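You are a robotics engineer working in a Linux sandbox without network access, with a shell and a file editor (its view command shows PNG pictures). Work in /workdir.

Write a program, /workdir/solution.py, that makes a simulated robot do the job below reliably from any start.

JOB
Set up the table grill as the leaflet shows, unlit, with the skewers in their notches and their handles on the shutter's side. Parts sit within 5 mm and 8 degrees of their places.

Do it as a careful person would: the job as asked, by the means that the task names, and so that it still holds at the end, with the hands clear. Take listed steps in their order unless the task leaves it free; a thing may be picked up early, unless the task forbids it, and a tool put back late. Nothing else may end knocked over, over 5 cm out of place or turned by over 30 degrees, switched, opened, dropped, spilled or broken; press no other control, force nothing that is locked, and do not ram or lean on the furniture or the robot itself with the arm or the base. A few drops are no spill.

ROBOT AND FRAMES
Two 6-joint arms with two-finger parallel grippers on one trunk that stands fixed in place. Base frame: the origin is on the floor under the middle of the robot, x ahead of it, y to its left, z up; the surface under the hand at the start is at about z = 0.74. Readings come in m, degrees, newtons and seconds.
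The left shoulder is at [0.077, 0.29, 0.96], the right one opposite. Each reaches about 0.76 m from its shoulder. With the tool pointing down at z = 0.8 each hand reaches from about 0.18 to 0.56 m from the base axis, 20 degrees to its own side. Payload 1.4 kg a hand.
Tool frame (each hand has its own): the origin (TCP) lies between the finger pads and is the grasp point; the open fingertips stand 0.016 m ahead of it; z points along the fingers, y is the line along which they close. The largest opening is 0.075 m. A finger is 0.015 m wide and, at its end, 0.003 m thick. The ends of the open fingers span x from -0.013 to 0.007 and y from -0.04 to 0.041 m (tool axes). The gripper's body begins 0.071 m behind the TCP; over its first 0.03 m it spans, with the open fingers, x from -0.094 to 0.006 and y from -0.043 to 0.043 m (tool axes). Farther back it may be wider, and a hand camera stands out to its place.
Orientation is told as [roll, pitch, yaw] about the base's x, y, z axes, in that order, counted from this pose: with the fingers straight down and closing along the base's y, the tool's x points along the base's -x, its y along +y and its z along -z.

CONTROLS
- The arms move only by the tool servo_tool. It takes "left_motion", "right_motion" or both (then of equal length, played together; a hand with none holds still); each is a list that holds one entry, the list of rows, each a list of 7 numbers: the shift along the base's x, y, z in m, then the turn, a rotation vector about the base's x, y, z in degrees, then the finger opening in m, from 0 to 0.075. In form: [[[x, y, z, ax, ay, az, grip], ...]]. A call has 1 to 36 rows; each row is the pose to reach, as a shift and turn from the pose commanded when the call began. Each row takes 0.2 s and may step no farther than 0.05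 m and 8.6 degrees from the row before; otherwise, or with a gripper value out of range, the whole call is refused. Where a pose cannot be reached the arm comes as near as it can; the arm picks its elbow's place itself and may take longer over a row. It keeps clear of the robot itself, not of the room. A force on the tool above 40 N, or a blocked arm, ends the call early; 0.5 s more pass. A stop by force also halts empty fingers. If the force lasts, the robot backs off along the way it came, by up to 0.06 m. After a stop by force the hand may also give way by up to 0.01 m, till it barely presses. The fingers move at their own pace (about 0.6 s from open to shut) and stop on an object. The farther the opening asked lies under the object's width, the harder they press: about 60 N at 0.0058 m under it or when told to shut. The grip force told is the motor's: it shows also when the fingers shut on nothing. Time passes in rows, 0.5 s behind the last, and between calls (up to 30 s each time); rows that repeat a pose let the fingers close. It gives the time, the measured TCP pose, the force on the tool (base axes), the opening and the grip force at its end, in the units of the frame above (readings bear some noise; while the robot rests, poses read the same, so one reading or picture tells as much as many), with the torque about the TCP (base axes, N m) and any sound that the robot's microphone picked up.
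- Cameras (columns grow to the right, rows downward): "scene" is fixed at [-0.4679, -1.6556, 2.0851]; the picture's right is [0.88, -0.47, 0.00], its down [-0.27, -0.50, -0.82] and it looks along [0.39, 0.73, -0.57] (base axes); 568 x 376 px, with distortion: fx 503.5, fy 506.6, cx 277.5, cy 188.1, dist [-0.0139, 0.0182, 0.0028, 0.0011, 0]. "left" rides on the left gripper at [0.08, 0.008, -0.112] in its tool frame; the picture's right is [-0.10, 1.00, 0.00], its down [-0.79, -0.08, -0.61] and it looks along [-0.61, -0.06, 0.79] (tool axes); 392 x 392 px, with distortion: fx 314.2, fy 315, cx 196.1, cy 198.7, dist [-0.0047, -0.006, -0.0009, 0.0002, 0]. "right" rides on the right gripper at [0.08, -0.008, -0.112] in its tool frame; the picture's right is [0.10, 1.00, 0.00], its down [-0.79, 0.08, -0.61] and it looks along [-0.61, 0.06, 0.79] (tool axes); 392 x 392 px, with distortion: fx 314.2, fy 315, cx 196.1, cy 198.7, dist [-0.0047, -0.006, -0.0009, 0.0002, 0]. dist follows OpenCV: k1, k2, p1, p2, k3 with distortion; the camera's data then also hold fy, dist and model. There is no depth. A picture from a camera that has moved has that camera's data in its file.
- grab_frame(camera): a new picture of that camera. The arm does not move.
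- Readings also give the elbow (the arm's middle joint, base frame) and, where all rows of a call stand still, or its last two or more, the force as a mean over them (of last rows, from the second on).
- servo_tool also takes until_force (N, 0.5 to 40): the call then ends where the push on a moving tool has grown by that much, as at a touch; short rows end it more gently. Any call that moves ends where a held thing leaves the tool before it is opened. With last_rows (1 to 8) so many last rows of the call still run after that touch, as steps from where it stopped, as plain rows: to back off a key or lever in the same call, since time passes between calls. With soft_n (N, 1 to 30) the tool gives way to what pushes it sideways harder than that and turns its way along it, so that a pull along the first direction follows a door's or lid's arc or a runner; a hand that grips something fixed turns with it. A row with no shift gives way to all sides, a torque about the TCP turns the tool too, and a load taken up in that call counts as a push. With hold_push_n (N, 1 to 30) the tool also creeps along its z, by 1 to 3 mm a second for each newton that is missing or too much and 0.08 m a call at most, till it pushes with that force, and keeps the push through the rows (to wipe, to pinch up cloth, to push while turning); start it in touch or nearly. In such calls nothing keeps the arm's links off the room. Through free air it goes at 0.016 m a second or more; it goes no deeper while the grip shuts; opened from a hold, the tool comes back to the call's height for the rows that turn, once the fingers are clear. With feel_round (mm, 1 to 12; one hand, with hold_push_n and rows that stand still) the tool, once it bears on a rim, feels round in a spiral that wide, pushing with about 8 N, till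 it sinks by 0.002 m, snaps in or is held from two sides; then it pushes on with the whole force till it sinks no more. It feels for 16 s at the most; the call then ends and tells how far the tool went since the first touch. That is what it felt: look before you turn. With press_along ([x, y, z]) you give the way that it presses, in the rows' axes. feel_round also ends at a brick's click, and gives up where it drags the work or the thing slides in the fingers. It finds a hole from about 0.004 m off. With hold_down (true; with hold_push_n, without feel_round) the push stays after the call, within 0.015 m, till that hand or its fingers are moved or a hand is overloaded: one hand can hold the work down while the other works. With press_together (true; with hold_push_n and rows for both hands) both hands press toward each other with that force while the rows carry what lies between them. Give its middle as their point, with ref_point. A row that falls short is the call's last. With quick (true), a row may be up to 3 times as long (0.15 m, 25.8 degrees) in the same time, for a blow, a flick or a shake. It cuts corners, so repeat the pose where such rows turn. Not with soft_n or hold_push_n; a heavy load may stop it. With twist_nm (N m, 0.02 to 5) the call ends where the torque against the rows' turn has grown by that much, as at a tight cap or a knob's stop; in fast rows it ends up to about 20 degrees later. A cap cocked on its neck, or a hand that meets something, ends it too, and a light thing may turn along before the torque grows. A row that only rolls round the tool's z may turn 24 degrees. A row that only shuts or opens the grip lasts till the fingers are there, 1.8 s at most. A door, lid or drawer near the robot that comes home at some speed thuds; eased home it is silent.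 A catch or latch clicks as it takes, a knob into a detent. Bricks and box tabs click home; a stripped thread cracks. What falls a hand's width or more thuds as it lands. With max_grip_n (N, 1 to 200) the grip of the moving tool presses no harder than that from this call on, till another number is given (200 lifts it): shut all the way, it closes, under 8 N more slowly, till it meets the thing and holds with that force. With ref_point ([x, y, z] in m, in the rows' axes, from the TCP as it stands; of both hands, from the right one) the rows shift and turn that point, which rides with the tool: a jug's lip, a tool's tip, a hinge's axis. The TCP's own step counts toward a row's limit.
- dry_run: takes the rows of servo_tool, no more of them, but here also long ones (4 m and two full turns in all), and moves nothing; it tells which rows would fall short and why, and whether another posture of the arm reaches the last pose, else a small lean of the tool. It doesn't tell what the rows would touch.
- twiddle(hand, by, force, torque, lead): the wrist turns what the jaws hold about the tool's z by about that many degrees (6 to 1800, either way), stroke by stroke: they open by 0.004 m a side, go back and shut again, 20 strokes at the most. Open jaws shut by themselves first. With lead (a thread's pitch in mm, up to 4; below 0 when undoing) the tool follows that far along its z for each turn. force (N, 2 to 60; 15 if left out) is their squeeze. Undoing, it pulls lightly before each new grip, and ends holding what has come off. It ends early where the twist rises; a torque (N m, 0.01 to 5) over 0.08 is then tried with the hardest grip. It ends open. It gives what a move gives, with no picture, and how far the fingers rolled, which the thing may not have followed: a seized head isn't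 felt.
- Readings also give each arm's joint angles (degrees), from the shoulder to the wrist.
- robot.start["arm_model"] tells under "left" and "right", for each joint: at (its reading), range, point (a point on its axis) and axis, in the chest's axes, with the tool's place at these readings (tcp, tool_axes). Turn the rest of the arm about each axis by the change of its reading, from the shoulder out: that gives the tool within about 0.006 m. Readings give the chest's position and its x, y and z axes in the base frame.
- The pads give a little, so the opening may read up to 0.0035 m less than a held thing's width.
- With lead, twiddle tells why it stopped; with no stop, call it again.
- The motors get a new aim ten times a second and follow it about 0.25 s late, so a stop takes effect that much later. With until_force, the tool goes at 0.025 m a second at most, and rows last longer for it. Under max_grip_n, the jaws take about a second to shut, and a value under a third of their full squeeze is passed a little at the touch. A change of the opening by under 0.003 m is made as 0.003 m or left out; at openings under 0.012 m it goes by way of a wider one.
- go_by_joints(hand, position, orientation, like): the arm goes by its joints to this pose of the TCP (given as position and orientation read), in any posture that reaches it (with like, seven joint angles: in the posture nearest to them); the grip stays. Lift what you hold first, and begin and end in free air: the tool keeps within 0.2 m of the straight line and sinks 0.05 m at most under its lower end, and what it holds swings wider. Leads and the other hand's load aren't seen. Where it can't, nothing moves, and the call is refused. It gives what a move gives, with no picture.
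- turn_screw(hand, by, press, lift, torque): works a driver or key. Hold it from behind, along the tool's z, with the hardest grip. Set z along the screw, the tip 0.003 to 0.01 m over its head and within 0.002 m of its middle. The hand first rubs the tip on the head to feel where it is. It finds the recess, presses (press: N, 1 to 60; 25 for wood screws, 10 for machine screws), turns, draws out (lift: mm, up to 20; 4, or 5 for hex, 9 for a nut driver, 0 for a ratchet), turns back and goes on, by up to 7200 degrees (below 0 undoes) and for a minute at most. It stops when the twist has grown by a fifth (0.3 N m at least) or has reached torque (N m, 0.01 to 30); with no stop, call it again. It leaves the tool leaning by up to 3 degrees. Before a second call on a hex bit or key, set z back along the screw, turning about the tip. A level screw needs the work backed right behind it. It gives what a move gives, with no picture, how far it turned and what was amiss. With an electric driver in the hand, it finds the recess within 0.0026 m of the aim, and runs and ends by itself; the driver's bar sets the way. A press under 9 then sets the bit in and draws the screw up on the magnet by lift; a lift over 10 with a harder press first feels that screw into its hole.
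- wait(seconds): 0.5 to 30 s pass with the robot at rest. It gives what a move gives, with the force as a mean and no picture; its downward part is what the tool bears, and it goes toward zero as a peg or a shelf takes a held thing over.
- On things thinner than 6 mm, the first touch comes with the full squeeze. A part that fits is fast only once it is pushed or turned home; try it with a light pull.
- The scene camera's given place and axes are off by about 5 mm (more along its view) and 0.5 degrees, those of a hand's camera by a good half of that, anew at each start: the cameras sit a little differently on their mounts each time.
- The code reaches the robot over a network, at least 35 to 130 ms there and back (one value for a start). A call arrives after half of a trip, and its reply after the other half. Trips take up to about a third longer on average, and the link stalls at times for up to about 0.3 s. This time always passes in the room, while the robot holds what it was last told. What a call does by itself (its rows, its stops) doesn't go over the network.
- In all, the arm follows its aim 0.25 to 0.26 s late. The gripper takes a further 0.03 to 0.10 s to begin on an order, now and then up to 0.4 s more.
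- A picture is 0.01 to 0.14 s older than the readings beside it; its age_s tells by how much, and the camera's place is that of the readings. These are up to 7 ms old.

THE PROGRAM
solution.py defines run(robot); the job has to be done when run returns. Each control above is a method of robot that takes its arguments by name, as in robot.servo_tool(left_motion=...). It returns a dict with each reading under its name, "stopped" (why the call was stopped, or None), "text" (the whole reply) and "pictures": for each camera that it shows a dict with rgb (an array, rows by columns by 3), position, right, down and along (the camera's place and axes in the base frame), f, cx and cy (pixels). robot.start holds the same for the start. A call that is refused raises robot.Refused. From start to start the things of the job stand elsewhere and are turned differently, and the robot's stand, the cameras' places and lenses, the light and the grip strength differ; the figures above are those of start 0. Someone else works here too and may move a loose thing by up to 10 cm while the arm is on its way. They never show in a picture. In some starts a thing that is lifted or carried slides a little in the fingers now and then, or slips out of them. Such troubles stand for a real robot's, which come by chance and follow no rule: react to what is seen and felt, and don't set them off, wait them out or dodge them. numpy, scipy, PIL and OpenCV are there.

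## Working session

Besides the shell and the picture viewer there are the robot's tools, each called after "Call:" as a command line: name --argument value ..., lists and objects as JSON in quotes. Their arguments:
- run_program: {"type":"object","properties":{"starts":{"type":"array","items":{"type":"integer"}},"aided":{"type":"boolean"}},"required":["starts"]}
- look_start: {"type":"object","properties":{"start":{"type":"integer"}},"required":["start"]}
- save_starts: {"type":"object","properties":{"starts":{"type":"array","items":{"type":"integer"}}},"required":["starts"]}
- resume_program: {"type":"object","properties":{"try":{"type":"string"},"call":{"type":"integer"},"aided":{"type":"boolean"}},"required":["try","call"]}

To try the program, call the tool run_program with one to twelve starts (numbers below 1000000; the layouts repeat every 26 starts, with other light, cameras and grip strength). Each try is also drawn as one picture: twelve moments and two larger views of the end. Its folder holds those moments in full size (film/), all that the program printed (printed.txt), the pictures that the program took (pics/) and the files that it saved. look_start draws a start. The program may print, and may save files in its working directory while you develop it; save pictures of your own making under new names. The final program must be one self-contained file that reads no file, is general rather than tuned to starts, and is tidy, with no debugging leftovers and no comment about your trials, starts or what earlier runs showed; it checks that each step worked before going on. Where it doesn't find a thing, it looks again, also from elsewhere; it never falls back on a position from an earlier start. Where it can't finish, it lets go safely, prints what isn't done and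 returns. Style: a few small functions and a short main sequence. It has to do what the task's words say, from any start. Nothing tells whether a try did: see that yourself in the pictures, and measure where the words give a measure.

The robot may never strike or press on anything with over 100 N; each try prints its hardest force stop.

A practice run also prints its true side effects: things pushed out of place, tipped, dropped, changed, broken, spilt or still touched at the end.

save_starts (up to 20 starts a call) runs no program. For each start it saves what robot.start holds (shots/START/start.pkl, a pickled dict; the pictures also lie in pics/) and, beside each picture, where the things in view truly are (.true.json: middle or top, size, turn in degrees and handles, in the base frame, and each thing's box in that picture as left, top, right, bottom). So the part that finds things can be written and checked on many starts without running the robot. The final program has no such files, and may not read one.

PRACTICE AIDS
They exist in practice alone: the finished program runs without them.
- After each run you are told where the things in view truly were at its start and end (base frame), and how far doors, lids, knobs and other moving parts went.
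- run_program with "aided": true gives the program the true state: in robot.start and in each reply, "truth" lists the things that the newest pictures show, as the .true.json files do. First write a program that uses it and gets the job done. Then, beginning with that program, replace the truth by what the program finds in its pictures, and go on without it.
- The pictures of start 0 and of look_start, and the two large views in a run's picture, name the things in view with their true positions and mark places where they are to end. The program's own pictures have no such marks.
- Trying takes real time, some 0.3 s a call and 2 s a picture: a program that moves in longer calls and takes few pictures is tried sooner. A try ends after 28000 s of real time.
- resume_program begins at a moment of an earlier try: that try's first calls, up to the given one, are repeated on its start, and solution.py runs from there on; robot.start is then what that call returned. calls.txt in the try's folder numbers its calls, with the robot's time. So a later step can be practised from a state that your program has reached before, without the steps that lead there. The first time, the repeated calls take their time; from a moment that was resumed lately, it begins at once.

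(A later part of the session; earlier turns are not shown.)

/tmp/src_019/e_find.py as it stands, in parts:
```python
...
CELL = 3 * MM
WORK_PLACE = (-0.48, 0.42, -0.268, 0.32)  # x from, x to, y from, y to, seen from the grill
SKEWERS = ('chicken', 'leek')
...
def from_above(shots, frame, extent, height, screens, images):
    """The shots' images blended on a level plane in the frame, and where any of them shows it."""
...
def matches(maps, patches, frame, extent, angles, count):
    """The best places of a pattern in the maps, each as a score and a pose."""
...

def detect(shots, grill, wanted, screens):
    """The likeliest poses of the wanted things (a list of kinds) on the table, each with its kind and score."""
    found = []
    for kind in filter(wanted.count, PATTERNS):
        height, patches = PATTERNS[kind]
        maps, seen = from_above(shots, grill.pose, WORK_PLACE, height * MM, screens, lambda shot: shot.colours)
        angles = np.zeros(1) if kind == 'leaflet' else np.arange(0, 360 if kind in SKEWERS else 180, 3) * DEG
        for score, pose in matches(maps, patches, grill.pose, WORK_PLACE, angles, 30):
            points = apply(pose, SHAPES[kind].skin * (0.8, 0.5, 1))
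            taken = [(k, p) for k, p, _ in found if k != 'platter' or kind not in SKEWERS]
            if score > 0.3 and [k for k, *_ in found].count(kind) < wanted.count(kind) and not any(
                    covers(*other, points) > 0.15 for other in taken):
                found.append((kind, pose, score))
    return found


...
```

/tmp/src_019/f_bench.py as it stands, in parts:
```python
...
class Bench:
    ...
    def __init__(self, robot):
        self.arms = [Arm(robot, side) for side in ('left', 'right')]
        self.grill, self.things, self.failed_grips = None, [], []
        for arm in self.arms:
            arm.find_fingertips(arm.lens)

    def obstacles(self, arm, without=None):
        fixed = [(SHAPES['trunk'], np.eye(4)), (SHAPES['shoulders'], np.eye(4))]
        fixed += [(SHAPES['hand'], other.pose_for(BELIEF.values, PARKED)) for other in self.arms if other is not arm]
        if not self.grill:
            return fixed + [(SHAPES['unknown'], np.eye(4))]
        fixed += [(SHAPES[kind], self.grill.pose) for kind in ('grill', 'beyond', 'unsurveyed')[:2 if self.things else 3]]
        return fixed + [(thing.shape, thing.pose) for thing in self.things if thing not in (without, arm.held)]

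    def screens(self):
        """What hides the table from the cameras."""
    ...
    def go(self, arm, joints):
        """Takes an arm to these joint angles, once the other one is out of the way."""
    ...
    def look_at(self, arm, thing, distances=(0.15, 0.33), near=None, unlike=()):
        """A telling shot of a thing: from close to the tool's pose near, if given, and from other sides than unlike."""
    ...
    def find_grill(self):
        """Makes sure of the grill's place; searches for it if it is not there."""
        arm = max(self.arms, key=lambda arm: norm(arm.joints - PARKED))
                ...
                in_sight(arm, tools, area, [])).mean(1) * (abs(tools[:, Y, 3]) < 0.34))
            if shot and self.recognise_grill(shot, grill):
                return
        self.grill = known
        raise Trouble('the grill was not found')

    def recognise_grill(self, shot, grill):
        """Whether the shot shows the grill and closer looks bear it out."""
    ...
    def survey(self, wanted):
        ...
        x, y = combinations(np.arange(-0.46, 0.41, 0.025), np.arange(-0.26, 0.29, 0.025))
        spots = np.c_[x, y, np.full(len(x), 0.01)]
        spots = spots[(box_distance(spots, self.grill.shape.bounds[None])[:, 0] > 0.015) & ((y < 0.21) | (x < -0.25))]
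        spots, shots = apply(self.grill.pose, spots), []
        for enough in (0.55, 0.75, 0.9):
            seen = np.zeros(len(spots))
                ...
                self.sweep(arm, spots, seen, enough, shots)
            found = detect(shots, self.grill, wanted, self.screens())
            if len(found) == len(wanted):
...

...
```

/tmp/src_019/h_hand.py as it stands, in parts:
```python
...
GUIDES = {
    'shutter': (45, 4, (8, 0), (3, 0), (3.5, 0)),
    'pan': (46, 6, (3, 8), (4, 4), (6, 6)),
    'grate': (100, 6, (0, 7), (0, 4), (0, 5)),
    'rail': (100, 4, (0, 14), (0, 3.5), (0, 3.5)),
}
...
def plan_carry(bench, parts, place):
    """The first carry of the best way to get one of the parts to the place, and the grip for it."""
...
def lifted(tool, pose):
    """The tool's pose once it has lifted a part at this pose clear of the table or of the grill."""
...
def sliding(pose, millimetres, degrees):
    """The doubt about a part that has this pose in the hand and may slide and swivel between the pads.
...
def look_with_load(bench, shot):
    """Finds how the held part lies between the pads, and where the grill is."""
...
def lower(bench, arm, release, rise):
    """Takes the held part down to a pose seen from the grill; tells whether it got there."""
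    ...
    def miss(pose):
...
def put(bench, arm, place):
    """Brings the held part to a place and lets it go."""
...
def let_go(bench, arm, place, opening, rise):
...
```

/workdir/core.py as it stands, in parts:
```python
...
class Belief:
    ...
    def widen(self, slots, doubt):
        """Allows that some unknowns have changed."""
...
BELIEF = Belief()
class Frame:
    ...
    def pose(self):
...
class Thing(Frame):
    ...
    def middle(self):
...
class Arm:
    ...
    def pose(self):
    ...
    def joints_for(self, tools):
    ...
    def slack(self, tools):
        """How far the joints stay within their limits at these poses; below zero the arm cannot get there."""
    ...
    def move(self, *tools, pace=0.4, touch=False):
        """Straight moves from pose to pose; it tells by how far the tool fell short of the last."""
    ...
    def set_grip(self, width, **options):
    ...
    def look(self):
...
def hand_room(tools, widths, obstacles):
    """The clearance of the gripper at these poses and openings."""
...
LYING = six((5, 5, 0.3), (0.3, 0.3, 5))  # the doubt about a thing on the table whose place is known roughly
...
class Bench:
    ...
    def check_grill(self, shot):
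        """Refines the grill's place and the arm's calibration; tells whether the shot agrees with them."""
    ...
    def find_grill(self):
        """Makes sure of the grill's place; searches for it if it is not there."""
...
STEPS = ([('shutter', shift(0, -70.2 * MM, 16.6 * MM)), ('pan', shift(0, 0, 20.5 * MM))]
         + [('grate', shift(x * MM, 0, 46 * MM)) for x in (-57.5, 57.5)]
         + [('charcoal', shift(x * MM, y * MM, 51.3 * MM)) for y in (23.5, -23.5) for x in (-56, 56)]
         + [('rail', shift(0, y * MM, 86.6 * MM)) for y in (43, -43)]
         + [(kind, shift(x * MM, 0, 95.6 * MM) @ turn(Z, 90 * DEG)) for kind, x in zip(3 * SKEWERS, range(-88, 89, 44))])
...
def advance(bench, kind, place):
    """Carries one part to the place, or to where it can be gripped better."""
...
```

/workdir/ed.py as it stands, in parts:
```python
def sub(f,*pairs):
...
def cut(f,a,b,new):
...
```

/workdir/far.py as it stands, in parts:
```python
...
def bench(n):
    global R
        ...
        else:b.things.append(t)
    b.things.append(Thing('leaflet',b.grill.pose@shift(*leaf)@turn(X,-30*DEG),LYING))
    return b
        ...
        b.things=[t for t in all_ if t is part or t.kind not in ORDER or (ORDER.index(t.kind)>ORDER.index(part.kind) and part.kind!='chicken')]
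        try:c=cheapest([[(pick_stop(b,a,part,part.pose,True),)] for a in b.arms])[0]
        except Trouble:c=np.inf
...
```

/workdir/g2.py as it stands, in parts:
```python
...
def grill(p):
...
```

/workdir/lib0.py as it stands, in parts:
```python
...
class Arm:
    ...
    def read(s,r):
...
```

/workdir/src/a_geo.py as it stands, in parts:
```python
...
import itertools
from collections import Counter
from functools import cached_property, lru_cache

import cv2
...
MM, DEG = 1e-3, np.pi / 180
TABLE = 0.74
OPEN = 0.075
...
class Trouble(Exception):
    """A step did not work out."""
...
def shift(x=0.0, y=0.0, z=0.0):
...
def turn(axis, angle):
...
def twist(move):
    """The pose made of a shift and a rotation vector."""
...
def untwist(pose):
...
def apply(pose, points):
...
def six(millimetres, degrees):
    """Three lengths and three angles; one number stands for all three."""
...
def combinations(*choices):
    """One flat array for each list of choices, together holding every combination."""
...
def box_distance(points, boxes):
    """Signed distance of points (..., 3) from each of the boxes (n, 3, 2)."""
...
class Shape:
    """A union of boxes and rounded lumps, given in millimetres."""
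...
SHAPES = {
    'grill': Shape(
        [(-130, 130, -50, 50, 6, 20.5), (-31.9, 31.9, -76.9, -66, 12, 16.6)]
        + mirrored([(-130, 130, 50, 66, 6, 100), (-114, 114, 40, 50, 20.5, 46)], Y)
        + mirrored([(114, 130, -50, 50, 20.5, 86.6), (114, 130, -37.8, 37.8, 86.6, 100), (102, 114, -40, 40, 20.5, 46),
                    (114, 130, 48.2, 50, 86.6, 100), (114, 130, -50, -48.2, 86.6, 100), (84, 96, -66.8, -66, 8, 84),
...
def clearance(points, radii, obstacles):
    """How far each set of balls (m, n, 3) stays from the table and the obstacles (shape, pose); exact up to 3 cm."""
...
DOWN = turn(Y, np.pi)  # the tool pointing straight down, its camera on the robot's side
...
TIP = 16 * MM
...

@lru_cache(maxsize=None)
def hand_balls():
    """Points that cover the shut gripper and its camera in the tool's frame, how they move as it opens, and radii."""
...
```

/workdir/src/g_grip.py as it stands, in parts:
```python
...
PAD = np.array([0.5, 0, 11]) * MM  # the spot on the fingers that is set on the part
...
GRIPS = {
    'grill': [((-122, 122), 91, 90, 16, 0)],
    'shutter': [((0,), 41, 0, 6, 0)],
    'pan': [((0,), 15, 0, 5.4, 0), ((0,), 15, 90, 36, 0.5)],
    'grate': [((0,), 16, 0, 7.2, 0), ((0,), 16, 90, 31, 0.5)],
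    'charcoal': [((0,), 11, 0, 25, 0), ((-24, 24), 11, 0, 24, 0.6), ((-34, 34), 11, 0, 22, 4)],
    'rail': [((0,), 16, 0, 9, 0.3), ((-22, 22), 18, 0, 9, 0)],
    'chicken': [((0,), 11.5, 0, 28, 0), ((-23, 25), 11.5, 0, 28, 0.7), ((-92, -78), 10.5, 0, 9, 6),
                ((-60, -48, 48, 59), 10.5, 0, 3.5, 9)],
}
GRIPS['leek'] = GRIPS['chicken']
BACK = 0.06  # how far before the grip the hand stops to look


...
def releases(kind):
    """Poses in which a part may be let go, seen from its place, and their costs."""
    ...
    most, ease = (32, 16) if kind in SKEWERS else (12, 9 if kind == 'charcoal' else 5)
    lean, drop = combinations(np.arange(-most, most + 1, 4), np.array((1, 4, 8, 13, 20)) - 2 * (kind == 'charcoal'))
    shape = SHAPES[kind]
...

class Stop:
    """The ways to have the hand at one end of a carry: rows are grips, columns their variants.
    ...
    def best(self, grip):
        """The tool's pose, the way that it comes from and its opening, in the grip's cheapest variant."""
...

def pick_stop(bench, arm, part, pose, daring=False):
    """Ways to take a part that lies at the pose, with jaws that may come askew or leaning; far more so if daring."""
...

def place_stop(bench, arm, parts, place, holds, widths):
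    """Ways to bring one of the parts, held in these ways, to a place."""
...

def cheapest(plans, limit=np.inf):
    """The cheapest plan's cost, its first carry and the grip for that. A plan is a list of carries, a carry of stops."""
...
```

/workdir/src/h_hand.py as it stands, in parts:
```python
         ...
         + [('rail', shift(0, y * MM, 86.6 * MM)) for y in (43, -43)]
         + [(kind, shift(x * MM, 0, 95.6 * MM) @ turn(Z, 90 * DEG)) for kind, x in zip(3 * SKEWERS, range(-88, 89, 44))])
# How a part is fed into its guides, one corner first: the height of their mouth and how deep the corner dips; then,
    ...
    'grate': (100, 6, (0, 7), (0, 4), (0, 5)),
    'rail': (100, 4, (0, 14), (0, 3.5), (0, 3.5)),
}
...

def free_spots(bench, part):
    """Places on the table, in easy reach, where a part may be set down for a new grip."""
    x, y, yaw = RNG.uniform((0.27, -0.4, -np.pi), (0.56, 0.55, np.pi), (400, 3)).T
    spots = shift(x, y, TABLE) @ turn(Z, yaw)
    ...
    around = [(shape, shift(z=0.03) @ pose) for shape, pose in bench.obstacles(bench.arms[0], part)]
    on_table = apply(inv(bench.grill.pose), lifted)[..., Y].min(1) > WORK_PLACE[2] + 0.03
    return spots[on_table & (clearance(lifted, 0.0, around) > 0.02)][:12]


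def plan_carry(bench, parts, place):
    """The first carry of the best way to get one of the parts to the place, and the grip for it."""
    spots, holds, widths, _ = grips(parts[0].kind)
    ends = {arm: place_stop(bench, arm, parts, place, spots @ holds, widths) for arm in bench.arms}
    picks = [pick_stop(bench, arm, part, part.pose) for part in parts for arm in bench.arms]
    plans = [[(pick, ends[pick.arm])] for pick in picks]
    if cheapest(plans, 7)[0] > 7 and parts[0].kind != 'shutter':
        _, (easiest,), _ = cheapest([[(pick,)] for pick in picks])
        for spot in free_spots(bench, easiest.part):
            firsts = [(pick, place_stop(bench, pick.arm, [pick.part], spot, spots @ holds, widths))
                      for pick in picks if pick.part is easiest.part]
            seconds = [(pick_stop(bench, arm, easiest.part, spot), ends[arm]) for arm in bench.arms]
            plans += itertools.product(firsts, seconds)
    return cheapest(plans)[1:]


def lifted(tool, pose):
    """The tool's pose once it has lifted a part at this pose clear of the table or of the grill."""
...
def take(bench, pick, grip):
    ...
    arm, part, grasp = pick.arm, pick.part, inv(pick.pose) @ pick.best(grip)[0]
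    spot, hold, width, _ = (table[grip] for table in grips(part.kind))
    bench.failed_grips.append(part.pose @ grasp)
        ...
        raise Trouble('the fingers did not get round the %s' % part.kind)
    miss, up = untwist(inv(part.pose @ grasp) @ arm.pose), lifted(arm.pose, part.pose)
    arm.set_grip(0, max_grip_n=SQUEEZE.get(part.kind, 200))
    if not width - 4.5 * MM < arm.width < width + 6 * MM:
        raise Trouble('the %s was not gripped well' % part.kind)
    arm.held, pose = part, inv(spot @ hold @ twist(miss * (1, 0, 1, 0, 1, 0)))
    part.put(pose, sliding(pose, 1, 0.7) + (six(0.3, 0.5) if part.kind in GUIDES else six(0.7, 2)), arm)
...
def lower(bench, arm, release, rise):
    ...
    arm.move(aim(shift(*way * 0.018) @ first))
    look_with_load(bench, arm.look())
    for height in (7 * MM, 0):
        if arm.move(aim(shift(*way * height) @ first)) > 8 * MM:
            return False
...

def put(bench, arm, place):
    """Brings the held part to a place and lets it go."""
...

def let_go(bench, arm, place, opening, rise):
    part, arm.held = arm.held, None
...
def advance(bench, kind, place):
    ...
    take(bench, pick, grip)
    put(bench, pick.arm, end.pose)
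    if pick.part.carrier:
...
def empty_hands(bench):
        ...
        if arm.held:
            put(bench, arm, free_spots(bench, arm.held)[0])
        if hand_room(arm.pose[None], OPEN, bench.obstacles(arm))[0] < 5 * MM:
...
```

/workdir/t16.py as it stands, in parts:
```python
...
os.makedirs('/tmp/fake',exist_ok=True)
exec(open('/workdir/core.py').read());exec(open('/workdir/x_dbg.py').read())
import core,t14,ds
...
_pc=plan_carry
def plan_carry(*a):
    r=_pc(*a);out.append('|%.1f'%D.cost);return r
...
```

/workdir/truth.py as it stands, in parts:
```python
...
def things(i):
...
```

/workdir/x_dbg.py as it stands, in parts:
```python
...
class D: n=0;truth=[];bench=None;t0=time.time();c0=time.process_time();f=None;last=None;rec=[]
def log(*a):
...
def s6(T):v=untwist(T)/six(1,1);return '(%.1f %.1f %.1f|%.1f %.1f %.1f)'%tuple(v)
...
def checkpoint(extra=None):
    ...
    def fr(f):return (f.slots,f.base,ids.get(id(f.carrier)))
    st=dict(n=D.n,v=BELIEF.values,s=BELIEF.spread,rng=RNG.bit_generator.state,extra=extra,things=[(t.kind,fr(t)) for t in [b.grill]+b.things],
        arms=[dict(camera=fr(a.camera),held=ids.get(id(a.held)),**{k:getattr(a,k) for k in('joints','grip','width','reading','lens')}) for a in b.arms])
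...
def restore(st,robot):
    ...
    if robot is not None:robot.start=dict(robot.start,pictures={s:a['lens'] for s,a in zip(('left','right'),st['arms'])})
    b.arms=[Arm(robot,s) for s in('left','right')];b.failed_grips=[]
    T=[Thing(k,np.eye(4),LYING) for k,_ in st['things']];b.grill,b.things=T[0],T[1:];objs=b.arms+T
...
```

```bash
cd /workdir; export OMP_NUM_THREADS=1; cat > /tmp/e1.py <<'EOF'
from ed import *
# ---- grips: leans of round parts are rows
sub('g_grip.py',
"""    'chicken': [((0,), 11.5, 0, 28, 0), ((-23, 25), 11.5, 0, 28, 0.7), ((-92, -78), 10.5, 0, 9, 6),
                ((-60, -48, 48, 59), 10.5, 0, 3.5, 9)],
""","""    'chicken': [((0,), 11.5, 0, 28, 0), ((-23, 25), 11.5, 0, 28, 0.7), ((-92, -78), 10.5, 0, 9, 6)],
""",
"BACK = 0.06  # how far before the grip the hand stops to look\n",
"ROUND = ('charcoal', *SKEWERS)  # leaning jaws right other parts as they shut; these stay as they lie\nBACK = 0.06  # how far before the grip the hand stops to look\n")
cut('g_grip.py','@lru_cache(maxsize=None)\ndef grips(kind):','@lru_cache(maxsize=None)\ndef releases','''Grips = namedtuple('Grips', 'spots holds widths costs awkward')


@lru_cache(maxsize=None)
def grips(kind):
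    """Each grip's spot on the part, the tool's pose at that spot, the part's width there, and the grip's costs:
    at any rate, and for setting the part into the grill."""
    rows = [(x, z, yaw + flip, lean, tilt, width, cost + (tilt / 40) ** 2 * (1 + (tilt < 0)) + (lean / 18) ** 2,
             (kind in SKEWERS) * (30 * (width < 10) + (max(abs(tilt) - 30, 0) / 10) ** 2))
            for xs, z, yaw, width, cost in GRIPS[kind] for x in xs for flip in (0, 180)
            for lean in (range(-40, 41, 10) if kind in ROUND else [0]) for tilt in range(-40, 56, 5)]
    x, z, yaw, lean, tilt, *rest = (np.array(rows) * (MM, MM, DEG, DEG, DEG, MM, 1, 1)).T
    return Grips(shift(x, 0, z) @ turn(Z, yaw), turn(X, lean) @ turn(Y, -tilt) @ DOWN @ shift(*-PAD), *rest)


''')
sub('a_geo.py','from collections import Counter','from collections import Counter, namedtuple')
sub('g_grip.py',"""    lean, drop = combinations(np.arange(-most, most + 1, 4), np""","""    lean, drop = combinations(np.linspace(-most, most, 7 + 4 * (kind in SKEWERS)), np""")
cut('g_grip.py','def pick_stop(','def place_stop','''def pick_stop(bench, arm, part, pose):
    """Ways to take a part that lies at the pose, with jaws that may come askew or leaning."""
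    spots, holds, widths, costs, _ = grips(part.kind)
    leans, skews = ([0], range(-50, 51, 10)) if part.kind in ROUND else (range(-24, 25, 8), range(-20, 21, 10))
    lean, skew, spare = combinations(leans, skews, (8, 16))
    tools = pose @ spots[:, None] @ turn(Z, skew * DEG) @ turn(X, lean * DEG) @ holds[:, None]
    openings = (widths[:, None] / np.cos(skew * DEG) + (spare + 0.4 * abs(skew)) * MM).clip(0, OPEN).round(3)
    downward = np.stack(np.broadcast_arrays(5.5 * MM, openings / 2 + 2.5 * MM, TIP), -1) * abs(tools[..., Z, :3])
    rise = pose[Z, 3] + 4 * MM - tools[..., Z, 3] + downward.sum(-1)  # keeps the tips off the table
    rise = rise.clip(0, np.minimum(widths[:, None] / 5, 5 * MM))
    tools = shift(z=rise) @ tools
    costs = costs[:, None] + (lean / 12) ** 2 + (skew / 12) ** 2 + (rise / (4 * MM)) ** 2 + 0.3 * (spare < 16)
    for failed in bench.failed_grips:
        costs = costs + 2 * np.exp(-norm(untwist(inv(failed) @ tools) / six(25, 20), axis=-1) ** 2)
    obstacles = bench.obstacles(arm, part) + [(Shape(part.shape.cores / MM), pose)]
    return Stop(arm, part, pose, tools, costs, -BACK * tools[..., :3, Z], openings, obstacles, 5.5 * MM)


''')
cut('g_grip.py','def place_stop(','def cheapest','''def place_stop(bench, arm, part, place):
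    """Ways to bring a part to a place: as it is held, or else in each of its grips."""
    if part is arm.held:
        holds, widths, extra = (inv(part.pose) @ arm.pose)[None], np.array([arm.width + 1.5 * MM]), np.zeros(1)
    else:
        spots, holds, widths, _, extra = grips(part.kind)
        holds, extra = spots @ holds, extra * (place[Z, 3] > TABLE + 0.01)
    poses, costs = releases(part.kind)
    if part.kind not in SKEWERS:
        poses, costs = np.vstack([poses, poses @ turn(Z, np.pi)]), np.r_[costs, costs]
    poses, spare = place @ np.vstack([poses, poses]), np.repeat((4, 10), len(poses)) * MM
    tools, rises = poses @ holds[:, None], np.maximum(TABLE + 0.115 - poses[:, Z, 3], 0.03)[:, None]
    slant = {'shutter': 1, 'charcoal': 0.5}.get(part.kind, 0)
    ups = slant * poses[:, :3, Z] + (0, 0, 1 - slant)
    return Stop(arm, part, place, tools, extra[:, None] + np.r_[costs + 0.4, costs], ups * rises,
                widths[:, None] + spare, bench.obstacles(arm, part), 4 * MM)


''')
# ---- hand
sub('h_hand.py',"shift(x * MM, 0, 95.6 * MM)","shift(x * MM, 0.7 * MM, 95.6 * MM)",
"'rail': (100, 4, (0, 14), (0, 3.5), (0, 3.5)),","'rail': (100, 3.5, (0, 14), (0, 3.5), (0, 6.5)),",
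"    on_table = apply(inv(bench.grill.pose), lifted)","    on_table = apply(inv(bench.site), lifted)",
"def free_spots(bench, part):","def free_spots(bench, part, count):",
"> 0.02)][:12]","> 0.02)][:count]",
"(400, 3)).T","(800, 3)).T")
cut('h_hand.py','def plan_carry(','def lifted','''def plan_carry(bench, parts, place):
    """The first carry of the best way to get one of the parts to the place, and the grip for it."""
    ends = {arm: place_stop(bench, arm, parts[0], place) for arm in bench.arms}
    picks = [pick_stop(bench, arm, part, part.pose) for part in parts for arm in bench.arms]
    plans = [[(pick, ends[pick.arm])] for pick in picks]
    if cheapest(plans, 7)[0] > 7 and parts[0].kind != 'shutter':
        _, (easiest,), _ = cheapest([[(pick,)] for pick in picks])
        for spot in free_spots(bench, easiest.part, 12):
            firsts = [(pick, place_stop(bench, pick.arm, pick.part, spot)) for pick in picks if pick.part is easiest.part]
            seconds = [(pick_stop(bench, arm, easiest.part, spot), ends[arm]) for arm in bench.arms]
            plans += itertools.product(firsts, seconds)
    return cheapest(plans)[1:]


''')
sub('h_hand.py',"    spot, hold, width, _ = (table[grip] for table in grips(part.kind))","    spot, hold, width, *_ = (table[grip] for table in grips(part.kind))",
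"""    miss, up = untwist(inv(part.pose @ grasp) @ arm.pose), lifted(arm.pose, part.pose)
""","""    pose, up = turn(Y, untwist(inv(arm.pose) @ part.pose @ grasp)[3 + Y]) @ inv(hold), lifted(arm.pose, part.pose)
    pose[:3, 3] = (inv(arm.pose) @ part.pose @ spot)[:3, 3] * (1, 0, 1)
""",
"    if not width - 4.5 * MM < arm.width < width + 6 * MM:","    if not 0.9 * width - 4 * MM < arm.width < width + 6 * MM:",
"    arm.held, pose = part, inv(spot @ hold @ twist(miss * (1, 0, 1, 0, 1, 0)))","    arm.held, pose = part, pose @ inv(spot)")
cut('h_hand.py','def put(','def let_go','''def put(bench, arm, places):
    """Brings the held part to the handiest of the places and lets it go."""
    part, places = arm.held, inv(bench.grill.pose) @ places

    def plan():
        _, (stop,), _ = cheapest([[(place_stop(bench, arm, part, place),)] for place in bench.grill.pose @ places])
        return inv(bench.grill.pose) @ stop.pose, *stop.best(0)
    for _ in range(4):
        place, tool, rise, opening = plan()
        on_table = place[Z, 3] < 5 * MM
        look_with_load(bench, arm.look() if on_table else bench.look_at(arm, bench.grill, near=shift(*rise) @ tool))
        place, tool, rise, opening = plan()
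        release = inv(bench.grill.pose) @ tool @ inv(arm.pose) @ part.pose
        log('  release', s6(inv(place) @ release), 'opening %.0f' % (opening * 1000))
        if lower(bench, arm, release, rise):
            return let_go(bench, arm, place @ turn(Z, np.pi * (release[X, :2] @ place[X, :2] < 0)), opening, rise)
        arm.move(shift(*rise * min((TABLE + 0.125 - part.pose[Z, 3]) / rise[Z], 1)) @ arm.pose)
    raise Trouble('the %s does not go into its place' % part.kind)


''')
sub('h_hand.py',"    put(bench, pick.arm, end.pose)","    put(bench, pick.arm, end.pose[None])",
"put(bench, arm, free_spots(bench, arm.held)[0])","put(bench, arm, free_spots(bench, arm.held, 60))")
sub('h_hand.py',"""    look_with_load(bench, arm.look())
    log('  bottom', arm.held.kind, miss(release).mean(0) * 1000, 'top %.1f' % (miss(release)[:, Z].max() * 1000))
""","""    BELIEF.widen(arm.held.slots, sliding(arm.held.base, 0.3, 2 * (arm.held.kind in SKEWERS)))
    look_with_load(bench, arm.look())
    log('  bottom', arm.held.kind, miss(release).mean(0) * 1000, 'top %.1f' % (miss(release)[:, Z].max() * 1000))
    for _ in range(3):
        off = miss(release).mean(0) * (1, arm.held.kind not in GUIDES, 0)
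        if arm.held.kind in ('rail', *ROUND) and 1.2 * MM < norm(off) < 6 * MM:
            arm.aim = None
            arm.move(shift(*bench.grill.pose[:3, :3] @ -off) @ arm.pose)
            log('  nudged', miss(release).mean(0) * 1000)
""")
# ---- site
sub('f_bench.py',"self.grill, self.things, self.failed_grips = None, [], []","self.grill, self.site, self.things, self.failed_grips = None, None, [], []",
"""        fixed += [(SHAPES[kind], self.grill.pose) for kind in ('grill', 'beyond', 'unsurveyed')[:2 if self.things else 3]]
""","""        site = self.grill.pose if self.site is None else self.site
        fixed += [(SHAPES['grill'], self.grill.pose), (SHAPES['beyond'], site)] + [(SHAPES['unsurveyed'], site)] * (not self.things)
""",
"""            if shot and self.recognise_grill(shot, grill):
                return
""","""            if shot and self.recognise_grill(shot, grill):
                self.site = grill.pose if self.site is None else self.site
                return
""",
"""        spots = np.c_[x, y, np.full(len(x), 0.01)]
        spots = spots[(box_distance(spots, self.grill.shape.bounds[None])[:, 0] > 0.015) & ((y < 0.21) | (x < -0.25))]
        spots, shots = apply(self.grill.pose, spots), []
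""","""        spots, shots = apply(self.site, np.c_[x, y, np.full(len(x), 0.01)])[(y < 0.21) | (x < -0.25)], []
        spots = spots[box_distance(apply(inv(self.grill.pose), spots), self.grill.shape.bounds[None])[:, 0] > 0.015]
""",
"detect(shots, self.grill, wanted, self.screens())","detect(shots, self.site, wanted, self.screens())")
sub('e_find.py',"def detect(shots, grill, wanted, screens):","def detect(shots, site, wanted, screens):",
"from_above(shots, grill.pose, WORK_PLACE","from_above(shots, site, WORK_PLACE",
"        for score, pose in matches(maps, patches, grill.pose, WORK_PLACE, angles, 30):",
"        if kind == 'leaflet':\n            maps[..., :int((0.14 - WORK_PLACE[2]) / CELL)] = 0  # it stands behind the grill\n        for score, pose in matches(maps, patches, site, WORK_PLACE, angles, 30):",
"# x from, x to, y from, y to, seen from the grill","# x from, x to, y from, y to, seen from where the grill is first found")
sub('t16.py',"    b.things.append(Thing('leaflet'","    b.site=b.grill.pose;b.things.append(Thing('leaflet'")
sub('x_dbg.py',"st=dict(n=D.n,","st=dict(site=b.site,n=D.n,","b.failed_grips=[]","b.failed_grips=[];b.site=st.get('site')")
EOF
PYTHONPATH=. python /tmp/e1.py && sed -i 's/b.things.append(Thing(.leaflet./b.site=b.grill.pose;&/; s/part.pose,True)/part.pose)/' far.py && python build.py && (python t16.py 0 1 2 3 4 5 6 7 8 9 10 11 12 > /tmp/a.txt 2>&1 & python t16.py 13 14 15 16 17 18 19 20 21 22 23 24 25 > /tmp/b.txt 2>&1; wait); cat /tmp/a.txt /tmp/b.txt | python -c "
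import sys,re
for l in sys.stdin:
    if not re.match(r'\d+ \d+ ',l):print(l.rstrip()[:200]);continue
    p=l.split('|');print(p[0],len(p)-1,' '.join('|'+q.strip() for q in p[1:] if float(q.split()[0])>6 or '[' in q))
"
```

```text
Still running in the background as job /tmp/bash_jobs.1000/2a56a87f9f21 (pid 8032).
```

```bash
cat > /workdir/t16s.py <<'EOF'
import sys,re
for l in sys.stdin:
    if not re.match(r'\d+ \d+ ',l):print(l.rstrip()[:200]);continue
    p=l.split('|');print(p[0],len(p)-1,' '.join('|'+q.strip() for q in p[1:] if float(q.split()[0])>6 or '[' in q))
EOF
cat /tmp/a.txt /tmp/b.txt | python /workdir/t16s.py
```

```text
0 101  15 |7.8 cha r5.1
1 93  15 |8.7 chi l3.3 |1.1 lee l1.0 [no way to handle the chicken 0.63 0.07]
2 94  16 |6.7 cha r0.0
3 75  15 |10.2 lee l7.7
4 52  15 
5 62  16 |7.2 pan r1.0 |10.8 cha l6.9
6 64  15 
13 143  16 |6.7 cha l3.5 |7.3 cha r1.5 |14.7 chi l7.1
14 71  15 
15 100  15 |5.5 cha r2.5 [no way to handle the charcoal 0.63 -0.02] |7.6 lee l3.2
16 108  14 |7.9 pan r1.8 |6.6 cha r4.3 |6.7 cha r2.8 |21.9 cha l8.9 [no way to handle the charcoal 0.75 0.07] |11.0 rai r1.3 [the rail does not go into its place 0.62 -0.05] |8.2 lee l6.5 |5.6 chi l4.6 [no way to handle the leek 0.79 0.24]
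17 60  15 |9.5 lee l8.1
```

```bash
sleep 420; cat /tmp/a.txt /tmp/b.txt | python /workdir/t16s.py | grep -v -E "^(0|1|2|3|4|5|6|13|14|15|16|17) "
```

```text
7 76  15 |6.9 cha l4.1 |10.6 cha l5.8
8 183  17 |8.3 pan r2.2 |6.6 cha r4.3 |6.7 cha r2.8 |21.9 cha l8.9 |14.9 cha r2.0 |11.0 rai r1.3 [the rail does not go into its place 0.62 -0.05] |14.2 lee l6.7 |22.4 chi l16.0
9 74  17 |7.7 cha r3.1 |15.3 lee l9.8 |9.8 chi l5.1
10 66  15 |7.1 cha r2.6
11 91  17 |6.6 cha r0.0 |2.6 cha l1.0 [no way to handle the charcoal 0.66 -0.02] |6.8 lee l1.9 |11.8 lee l6.8
18 106  17 |6.5 cha r1.6 |11.0 lee l5.6 |6.6 chi l1.3
19 78  16 
20 77  15 
21 90  17 |6.7 cha r0.0 |7.8 chi l3.5
22 67  15 |10.0 pan l8.9 |7.2 cha l5.3
```

```bash
cd /workdir; export OMP_NUM_THREADS=1; cat /tmp/a.txt /tmp/b.txt | python /workdir/t16s.py | grep -E "^(12|23|24|25) "; cat > src/i_slide.py <<'EOF'


# ---------------------------------------------------------------- making room by sliding the grill

# Where the grill's walls may be pinched: along the front and at the ends.
PINCHES = shift(*np.array([(-80, 0, 80, -122, 122), (-58, -58, -58, 0, 0), [91] * 5]) * MM) @ turn(Z, np.r_[0, 0, 0, 90, 90] * DEG)
PINCH_OPENING = 32 * MM
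FOOTING = 90 * MM  # how far from its middle the grill's weight rests, which tells how it turns as it is dragged


def hardship(bench, pose, parts, steps):
    """How hard it would be to take each of the parts and to do each of the steps if the grill stood at the pose."""
    trial = copy(bench)
    trial.grill, trial.things = SimpleNamespace(pose=pose), [thing for thing in bench.things if thing.kind not in GRIPS]
    stops = [[pick_stop(trial, arm, part, part.pose) for arm in bench.arms] for part in parts]
    stops += [[place_stop(trial, arm, SimpleNamespace(kind=kind), pose @ place) for arm in bench.arms] for kind, place in steps]
    return np.clip([cheapest([[(stop,)] for stop in both], 35)[0] - 5 for both in stops], 0, 30)


def slides(bench):
    """The free slides that leave the grill near its site: each an arm, its grasp, and the poses that the grill passes."""
    others = [thing for thing in bench.things if thing.carrier is not bench.grill]
    others = [(thing.shape, shift(z=0.03) @ thing.pose) for thing in others]
    flip, tilt = combinations((0, np.pi), np.array((0, 10, 20, 30, 40)) * DEG)
    for pinch, heading, length in itertools.product(PINCHES, np.linspace(0, -np.pi, 7), (0.026, 0.041)):
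        x, y = length * np.cos(heading), length * np.sin(heading)
        move = np.array([x, y, 0, 0, 0, (pinch[X, 3] * y - pinch[Y, 3] * x) / FOOTING ** 2])
        path = bench.grill.pose @ twist(np.linspace(0 * move, move, 5))
        total = untwist(inv(bench.site) @ path[-1])
        if norm(total[:2]) > 0.043 or abs(total[5]) > 22 * DEG or clearance(
                apply(shift(z=0.03) @ path[1:], bench.grill.shape.skin), 0.0, others).min() < 6 * MM:
            continue
        for arm, grasp in itertools.product(bench.arms, pinch @ turn(Z, flip) @ turn(Y, -tilt) @ DOWN @ shift(*-PAD)):
            way = path[0] @ grasp @ shift(z=-np.array([0, 0.02, BACK]))
            if arm.slack(np.vstack([way, path @ grasp])).min() > 4 * DEG and hand_room(
                    way, PINCH_OPENING, bench.obstacles(arm)).min() > 4 * MM:
                yield arm, grasp, path
                break


def slide(bench, arm, grasp, path):
    grill, lag = bench.grill, np.zeros(3)
    arm.set_grip(PINCH_OPENING)
    bench.go(arm, arm.joints_for(grill.pose @ grasp @ shift(z=-BACK)))
    if not bench.check_grill(arm.look()) or max(arm.move(grill.pose @ grasp @ shift(z=-back)) for back in (0.015, 0)) > 8 * MM:
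        raise Trouble('the fingers did not get round the wall of the grill')
    arm.set_grip(0, max_grip_n=200)
    start = (grill.pose @ grasp - arm.pose)[:3, 3]
    for _ in range(6):
        arm.move(shift(*lag - start) @ path[-1] @ grasp, pace=0.15, touch=True)
        short = ((path[-1] @ grasp - arm.pose)[:3, 3] - start) * (1, 1, 0)
        lag += short * min(1, 0.008 / norm(short))
        log('  slide short', short * 1000)
        if norm(short) < 3 * MM:
            break
    grill.put(shift(*-short) @ path[-1], LYING * (1, 1, 0.3, 0.3, 0.3, 1))
    arm.move(arm.pose)
    arm.set_grip(PINCH_OPENING)
    arm.move(arm.pose @ shift(z=-BACK))
    bench.find_grill()


def make_room(bench, steps):
    """Slides the grill a little if it bars the way to parts, or stands too far off for these steps."""
    parts = [thing for thing in bench.things if thing.kind in GRIPS and not thing.carrier and box_distance(
        apply(inv(bench.grill.pose), thing.middle[None]), bench.grill.shape.bounds[None]) < 0.13]
    now = hardship(bench, bench.grill.pose, parts, steps)
    log('hardship', now)
    if now.sum() < 6:
        return
    hard = list(itertools.compress(parts, now)), list(itertools.compress(steps, now[len(parts):]))
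    for choice in sorted(slides(bench), key=lambda choice: hardship(bench, choice[2][-1], *hard).sum())[:3]:
        then = hardship(bench, choice[2][-1], parts, steps)
        log('  after', s6(inv(bench.grill.pose) @ choice[2][-1]), then)
        if then.sum() < now.sum() - 5:
            return slide(bench, *choice)
EOF
cat > /tmp/e2.py <<'EOF'
from ed import *
sub('a_geo.py','from functools import cached_property, lru_cache\n','from copy import copy\nfrom functools import cached_property, lru_cache\nfrom types import SimpleNamespace\n')
sub('g_grip.py',"    'grill': [((-122, 122), 91, 90, 16, 0)],\n","")
EOF
PYTHONPATH=. python /tmp/e2.py; python build.py; cat > far4.py <<'EOF'
import sys
exec(open('/workdir/far.py').read().split("if __name__=='__main__':\n  for n in range")[0])
def log(*a):print('  ',*a,flush=True) if a[0].strip() in('hardship','after') else 0
def slide(b,arm,grasp,path):print('   slide by',grasp[:2,3]*1000,arm.side)
_sl=slides
def slides(b):
    r=list(_sl(b));print('   free slides',len(r));return r
for n in map(int,sys.argv[1:]):
    b=bench(n);t0=time.time();b.things=[t for t in b.things if t.kind not in('pan','grate','shutter')];print(n)
    make_room(b,STEPS[4:6]);print('   %.0fs'%(time.time()-t0),flush=True)
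EOF
(timeout 550 python far4.py 1 11 15 24 > /tmp/a.txt 2>&1 & timeout 550 python far4.py 8 16 23 0 > /tmp/b.txt 2>&1; wait); cat /tmp/a.txt /tmp/b.txt
```

```text
12 74  16 |6.3 cha r0.8
23 189  16 |1.8 shu l0.0 [no way to handle the pan 0.68 -0.20] |9.7 cha r0.0 |18.2 cha r0.2 |13.7 cha l2.7 [no way to handle the charcoal 0.76 0.04] |10.2 rai l0.5 [the rail does not go into its place 0.62 0.07] |6.8 lee l1.4 |3.7 chi l3.2 [no way to handle the leek 0.77 0.24] |6.8 chi l0.8
1
   hardship [ 0.  0.  0. 30.  0.  0.]
   free slides 18
     after (0.0 -26.0 0.0|0.0 0.0 0.0) [0.    0.542 0.    0.    0.    0.   ]
   slide by [ -1.418 -58.   ] left
   60s
11
   hardship [ 0.    30.     0.     1.825  0.     0.   ]
   free slides 41
     after (-13.0 -22.5 0.0|0.0 0.0 7.4) [0.    4.734 0.    0.    0.    0.   ]
   slide by [-79.5 -58. ] left
   102s
15
   hardship [30.  0.  0.  0.  0.  0.]
   free slides 24
     after (41.0 0.0 0.0|0.0 0.0 16.8) [0.012 0.    0.    0.    0.    0.   ]
   slide by [-81.418 -58.   ] left
   49s
24
   hardship [30.  0.  0.  0.  0.]
   free slides 15
     after (-26.0 0.0 0.0|0.0 0.0 -10.7) [1.614 0.    0.    0.    0.   ]
   slide by [-81.418 -58.   ] left
   27s
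8
   hardship [0.    0.    0.    9.132 0.    0.   ]
   free slides 6
     after (26.0 0.0 0.0|0.0 0.0 0.0) [0.    0.    0.    9.132 0.    0.   ]
     after (41.0 0.0 0.0|0.0 0.0 0.0) [0.    0.    0.    9.132 0.    0.   ]
     after (26.0 0.0 0.0|0.0 0.0 0.0) [0.    0.    0.    9.132 0.    0.   ]
   43s
16
   hardship [30.  0.  0.  0.  0.]
   free slides 12
     after (22.5 -13.0 0.0|0.0 0.0 1.9) [30.  0.  0.  0.  0.]
     after (26.0 0.0 0.0|0.0 0.0 0.0) [30.  0.  0.  0.  0.]
     after (41.0 0.0 0.0|0.0 0.0 0.0) [30.  0.  0.  0.  0.]
   50s
23
   hardship [30.  0.  0.  0.  0. 30.  0.  0.  0.]
   free slides 11
     after (26.0 0.0 0.0|0.0 0.0 10.7) [30.  0.  0.  0.  0. 30.  0.  0.  0.]
     after (41.0 0.0 0.0|0.0 0.0 16.8) [30.  0.  0.  0.  0. 30.  0.  0.  0.]
     after (26.0 0.0 0.0|0.0 0.0 10.7) [30.  0.  0.  0.  0. 30.  0.  0.  0.]
   30s
0
   hardship [0. 0. 0. 0. 0. 0. 0.]
   4s
24 90 |1.7 shu l0.0 |1.1 pan r1.1 |1.3 gra r1.3 |0.1 gra r0.0 |3.0 cha r0.7 |1.8 cha r0.7 |6.2 cha r2.8 [no way to handle the charcoal 0.65 -0.12] |0.9 rai r0.3 |0.4 rai r0.0 |0.3 chi l0.3 |0.5 lee l0.5 |0.8 chi l0.5 |2.9 lee l1.8 |11.0 chi l6.2 |0.1 chi r0.1
25 106 |1.7 shu l0.0 |0.9 pan r0.9 |0.3 gra l0.3 |0.3 gra r0.3 |1.6 cha l1.5 |2.4 cha r1.8 |2.3 cha l1.5 |2.6 cha r1.0 |0.3 rai l0.0 |0.5 rai l0.1 |0.0 chi l0.0 |0.0 lee l0.0 |0.0 chi l0.0 |3.8 lee l3.3 |0.3 chi l0.3
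```

```bash
cd /workdir; cat drawlay.py | head -30; python drawlay.py 8 16 23 2>&1 | tail -2; ls -t view | head -3
```

```text
from ds import *
import sys
from PIL import Image,ImageDraw
LAY=pickle.load(open('layouts.pkl','rb'))
ns=list(map(int,sys.argv[1:]));S=420;W=420;H=330
im=Image.new('RGB',(W*3,H*((len(ns)+2)//3)),'white');d=ImageDraw.Draw(im)
COL=dict(grill='brown',pan='gray',grate='black',charcoal='blue',rail='purple',chicken='red',leek='green',holder='orange',shutter='orange',platter='cyan',leaflet='pink')
for i,n in enumerate(ns):
    ox,oy=W*(i%3),H*(i//3)
    def px(p):return (ox+(0.58-p[1])*S,oy+(0.88-p[0])*S)
    L,leaf=LAY[n];G=[p for k,p in L if k=='grill'][0]
    for k,p in L+[('leaflet',G@shift(*leaf))]:
        f=apply(p,SHAPES[k].foot)[[0,1,3,2]];d.polygon([px(q) for q in f],outline=COL[k])
        if k in SKEWERS:q=px(apply(p,np.array([[-.09,0,0]]))[0]);d.ellipse((q[0]-2,q[1]-2,q[0]+2,q[1]+2),fill=COL[k])
    for s in(1,-1):
        for r in(.5,.6):
            d.line([px((0.06+r*np.cos(a),s*.3+r*np.sin(a))) for a in np.linspace(-1.2,1.2,30) if -.42<s*.3+r*np.sin(a)<.58],fill=(200,200,200))
    d.text((ox+3,oy+3),str(n),fill='black');d.rectangle((ox,oy,ox+W,oy+H),outline='black')
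im.save('view/a.png')
a.png
b.png
leaf2.png
```

View /workdir/view/a.png

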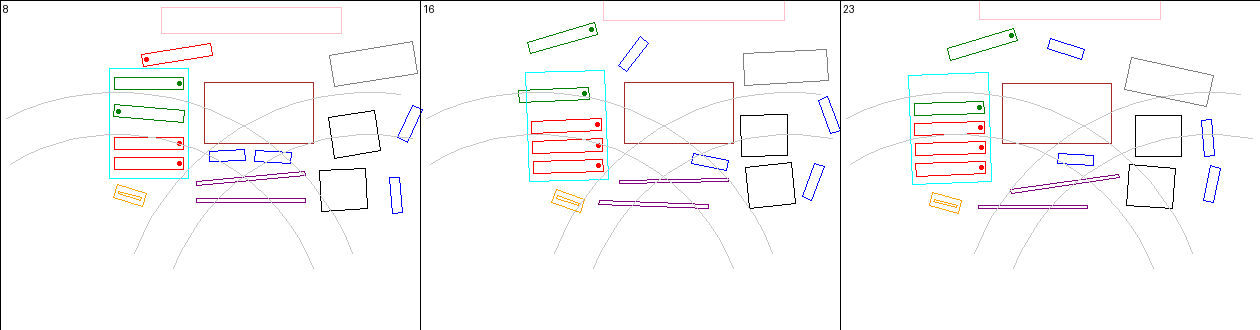

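```bash
cd /workdir; export OMP_NUM_THREADS=1; cat > far5.py <<'EOF'
import sys
exec(open('/workdir/far.py').read().split("if __name__=='__main__':\n  for n in range")[0])
def log(*a):print('  ',*a,flush=True)
b=bench(8);b.things=[t for t in b.things if t.kind not in('pan','grate','shutter','charcoal')]
try:advance(b,*STEPS[8])
except Trouble as e:print(e)
EOF
python far5.py 2>&1 | cut -c1-150 | head -40
```

```text
     cheapest inf 0.0s
     cheapest 0.0 0.0s
     cheapest 11.0 0.2s
Traceback (most recent call last):
  File "/workdir/far5.py", line 5, in <module>
    try:advance(b,*STEPS[8])
        ~~~~~~~^^^^^^^^^^^^^
  File "<string>", line 1440, in advance
  File "<string>", line 34, in plan_carry
NameError: name 'out' is not defined. Did you mean: 'put'?
```

```bash
cd /workdir; export OMP_NUM_THREADS=1; sed -i 's/^b=bench(8)/out=[];b=bench(8)/' far5.py; python far5.py 2>&1 | cut -c1-150 | grep -v cheapest | head -32
```

```text
     grip 25.0 -> 25.0
     go r [ 19.891  28.986 115.22   17.004 -41.676 -62.902] miss [-0.  0.  0. -0. -0. -0.] 0.1s
     move miss(base) [ 0. -0.  0.] rot [-0. -0. -0.] F [-0.2  0.5 -0.2]
     move miss(base) [-0. -0.  0.] rot [0. 0. 0.] F [-0.2  0.5 -0.2]
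     move miss(base) [ 0. -0.  0.] rot [0. 0. 0.] F [-0.2  0.5 -0.2]
     grip 0.0 -> 9.0
     move miss(base) [-0.  0.  0.] rot [-0.  0.  0.] F [-0.2  0.5 -0.2]
     go r [ 12.39   51.013  46.199  58.872 -29.04  -87.346] miss [ 0.  0. -0.  0.  0.  0.] 0.2s
     release (-0.0 0.6 10.7|24.0 -0.0 -0.0) opening 20
     entry (array([-1, -1]), 1)
     go r [ 14.676  64.658  33.761  55.132 -39.901 -71.289] miss [ 0. -0.  0. -0. -0.  0.] 0.1s
     move miss(base) [-35.366  -9.263  -9.704] rot [ 0. -0. -0.] F [-0.2  0.5 -0.2]
     move miss(base) [-32.989  -8.64   -8.341] rot [ 0. -0. -0.] F [-0.2  0.5 -0.2]
     move miss(base) [-4.831 -1.265 -1.427] rot [ 0. -0. -0.] F [-0.2  0.5 -0.2]
     go r [ 12.732  44.168  70.932  31.345 -33.738 -77.848] miss [ 0. -0.  0. -0.  0.  0.] 0.1s
     release (0.0 0.6 10.7|24.0 -0.0 -0.0) opening 20
     entry (array([-1, -1]), 1)
     go r [ 14.676  64.658  33.761  55.132 -39.901 -71.289] miss [-0.  0. -0.  0. -0.  0.] 0.1s
     move miss(base) [-35.366  -9.263  -9.704] rot [-0. -0.  0.] F [-0.2  0.5 -0.2]
     move miss(base) [-32.989  -8.64   -8.341] rot [ 0. -0. -0.] F [-0.2  0.5 -0.2]
     move miss(base) [-4.831 -1.265 -1.427] rot [ 0. -0. -0.] F [-0.2  0.5 -0.2]
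     go r [ 11.532  59.6    43.325  51.071 -43.779 -83.362] miss [ 0.  0. -0.  0.  0.  0.] 0.1s
     release (-0.0 0.6 10.7|24.0 -0.0 0.0) opening 20
     entry (array([ 1, -1]), 1)
     go r [ 14.676  64.658  33.761  55.132 -39.901 -71.289] miss [ 0. -0.  0. -0.  0.  0.] 0.1s
     move miss(base) [-35.366  -9.263  -9.704] rot [-0. -0.  0.] F [-0.2  0.5 -0.2]
     move miss(base) [-32.989  -8.64   -8.341] rot [ 0. -0. -0.] F [-0.2  0.5 -0.2]
     move miss(base) [-4.831 -1.265 -1.427] rot [-0. -0.  0.] F [-0.2  0.5 -0.2]
     go r [ 16.111  59.983  41.631  45.681 -34.665 -73.193] miss [-0. -0. -0.  0.  0. -0.] 0.1s
     release (-0.0 0.6 10.7|24.0 -0.0 -0.0) opening 20
     entry (array([-1, -1]), 1)
     go r [ 14.676  64.658  33.761  55.132 -39.901 -71.289] miss [ 0.  0. -0.  0. -0.  0.] 0.1s
```

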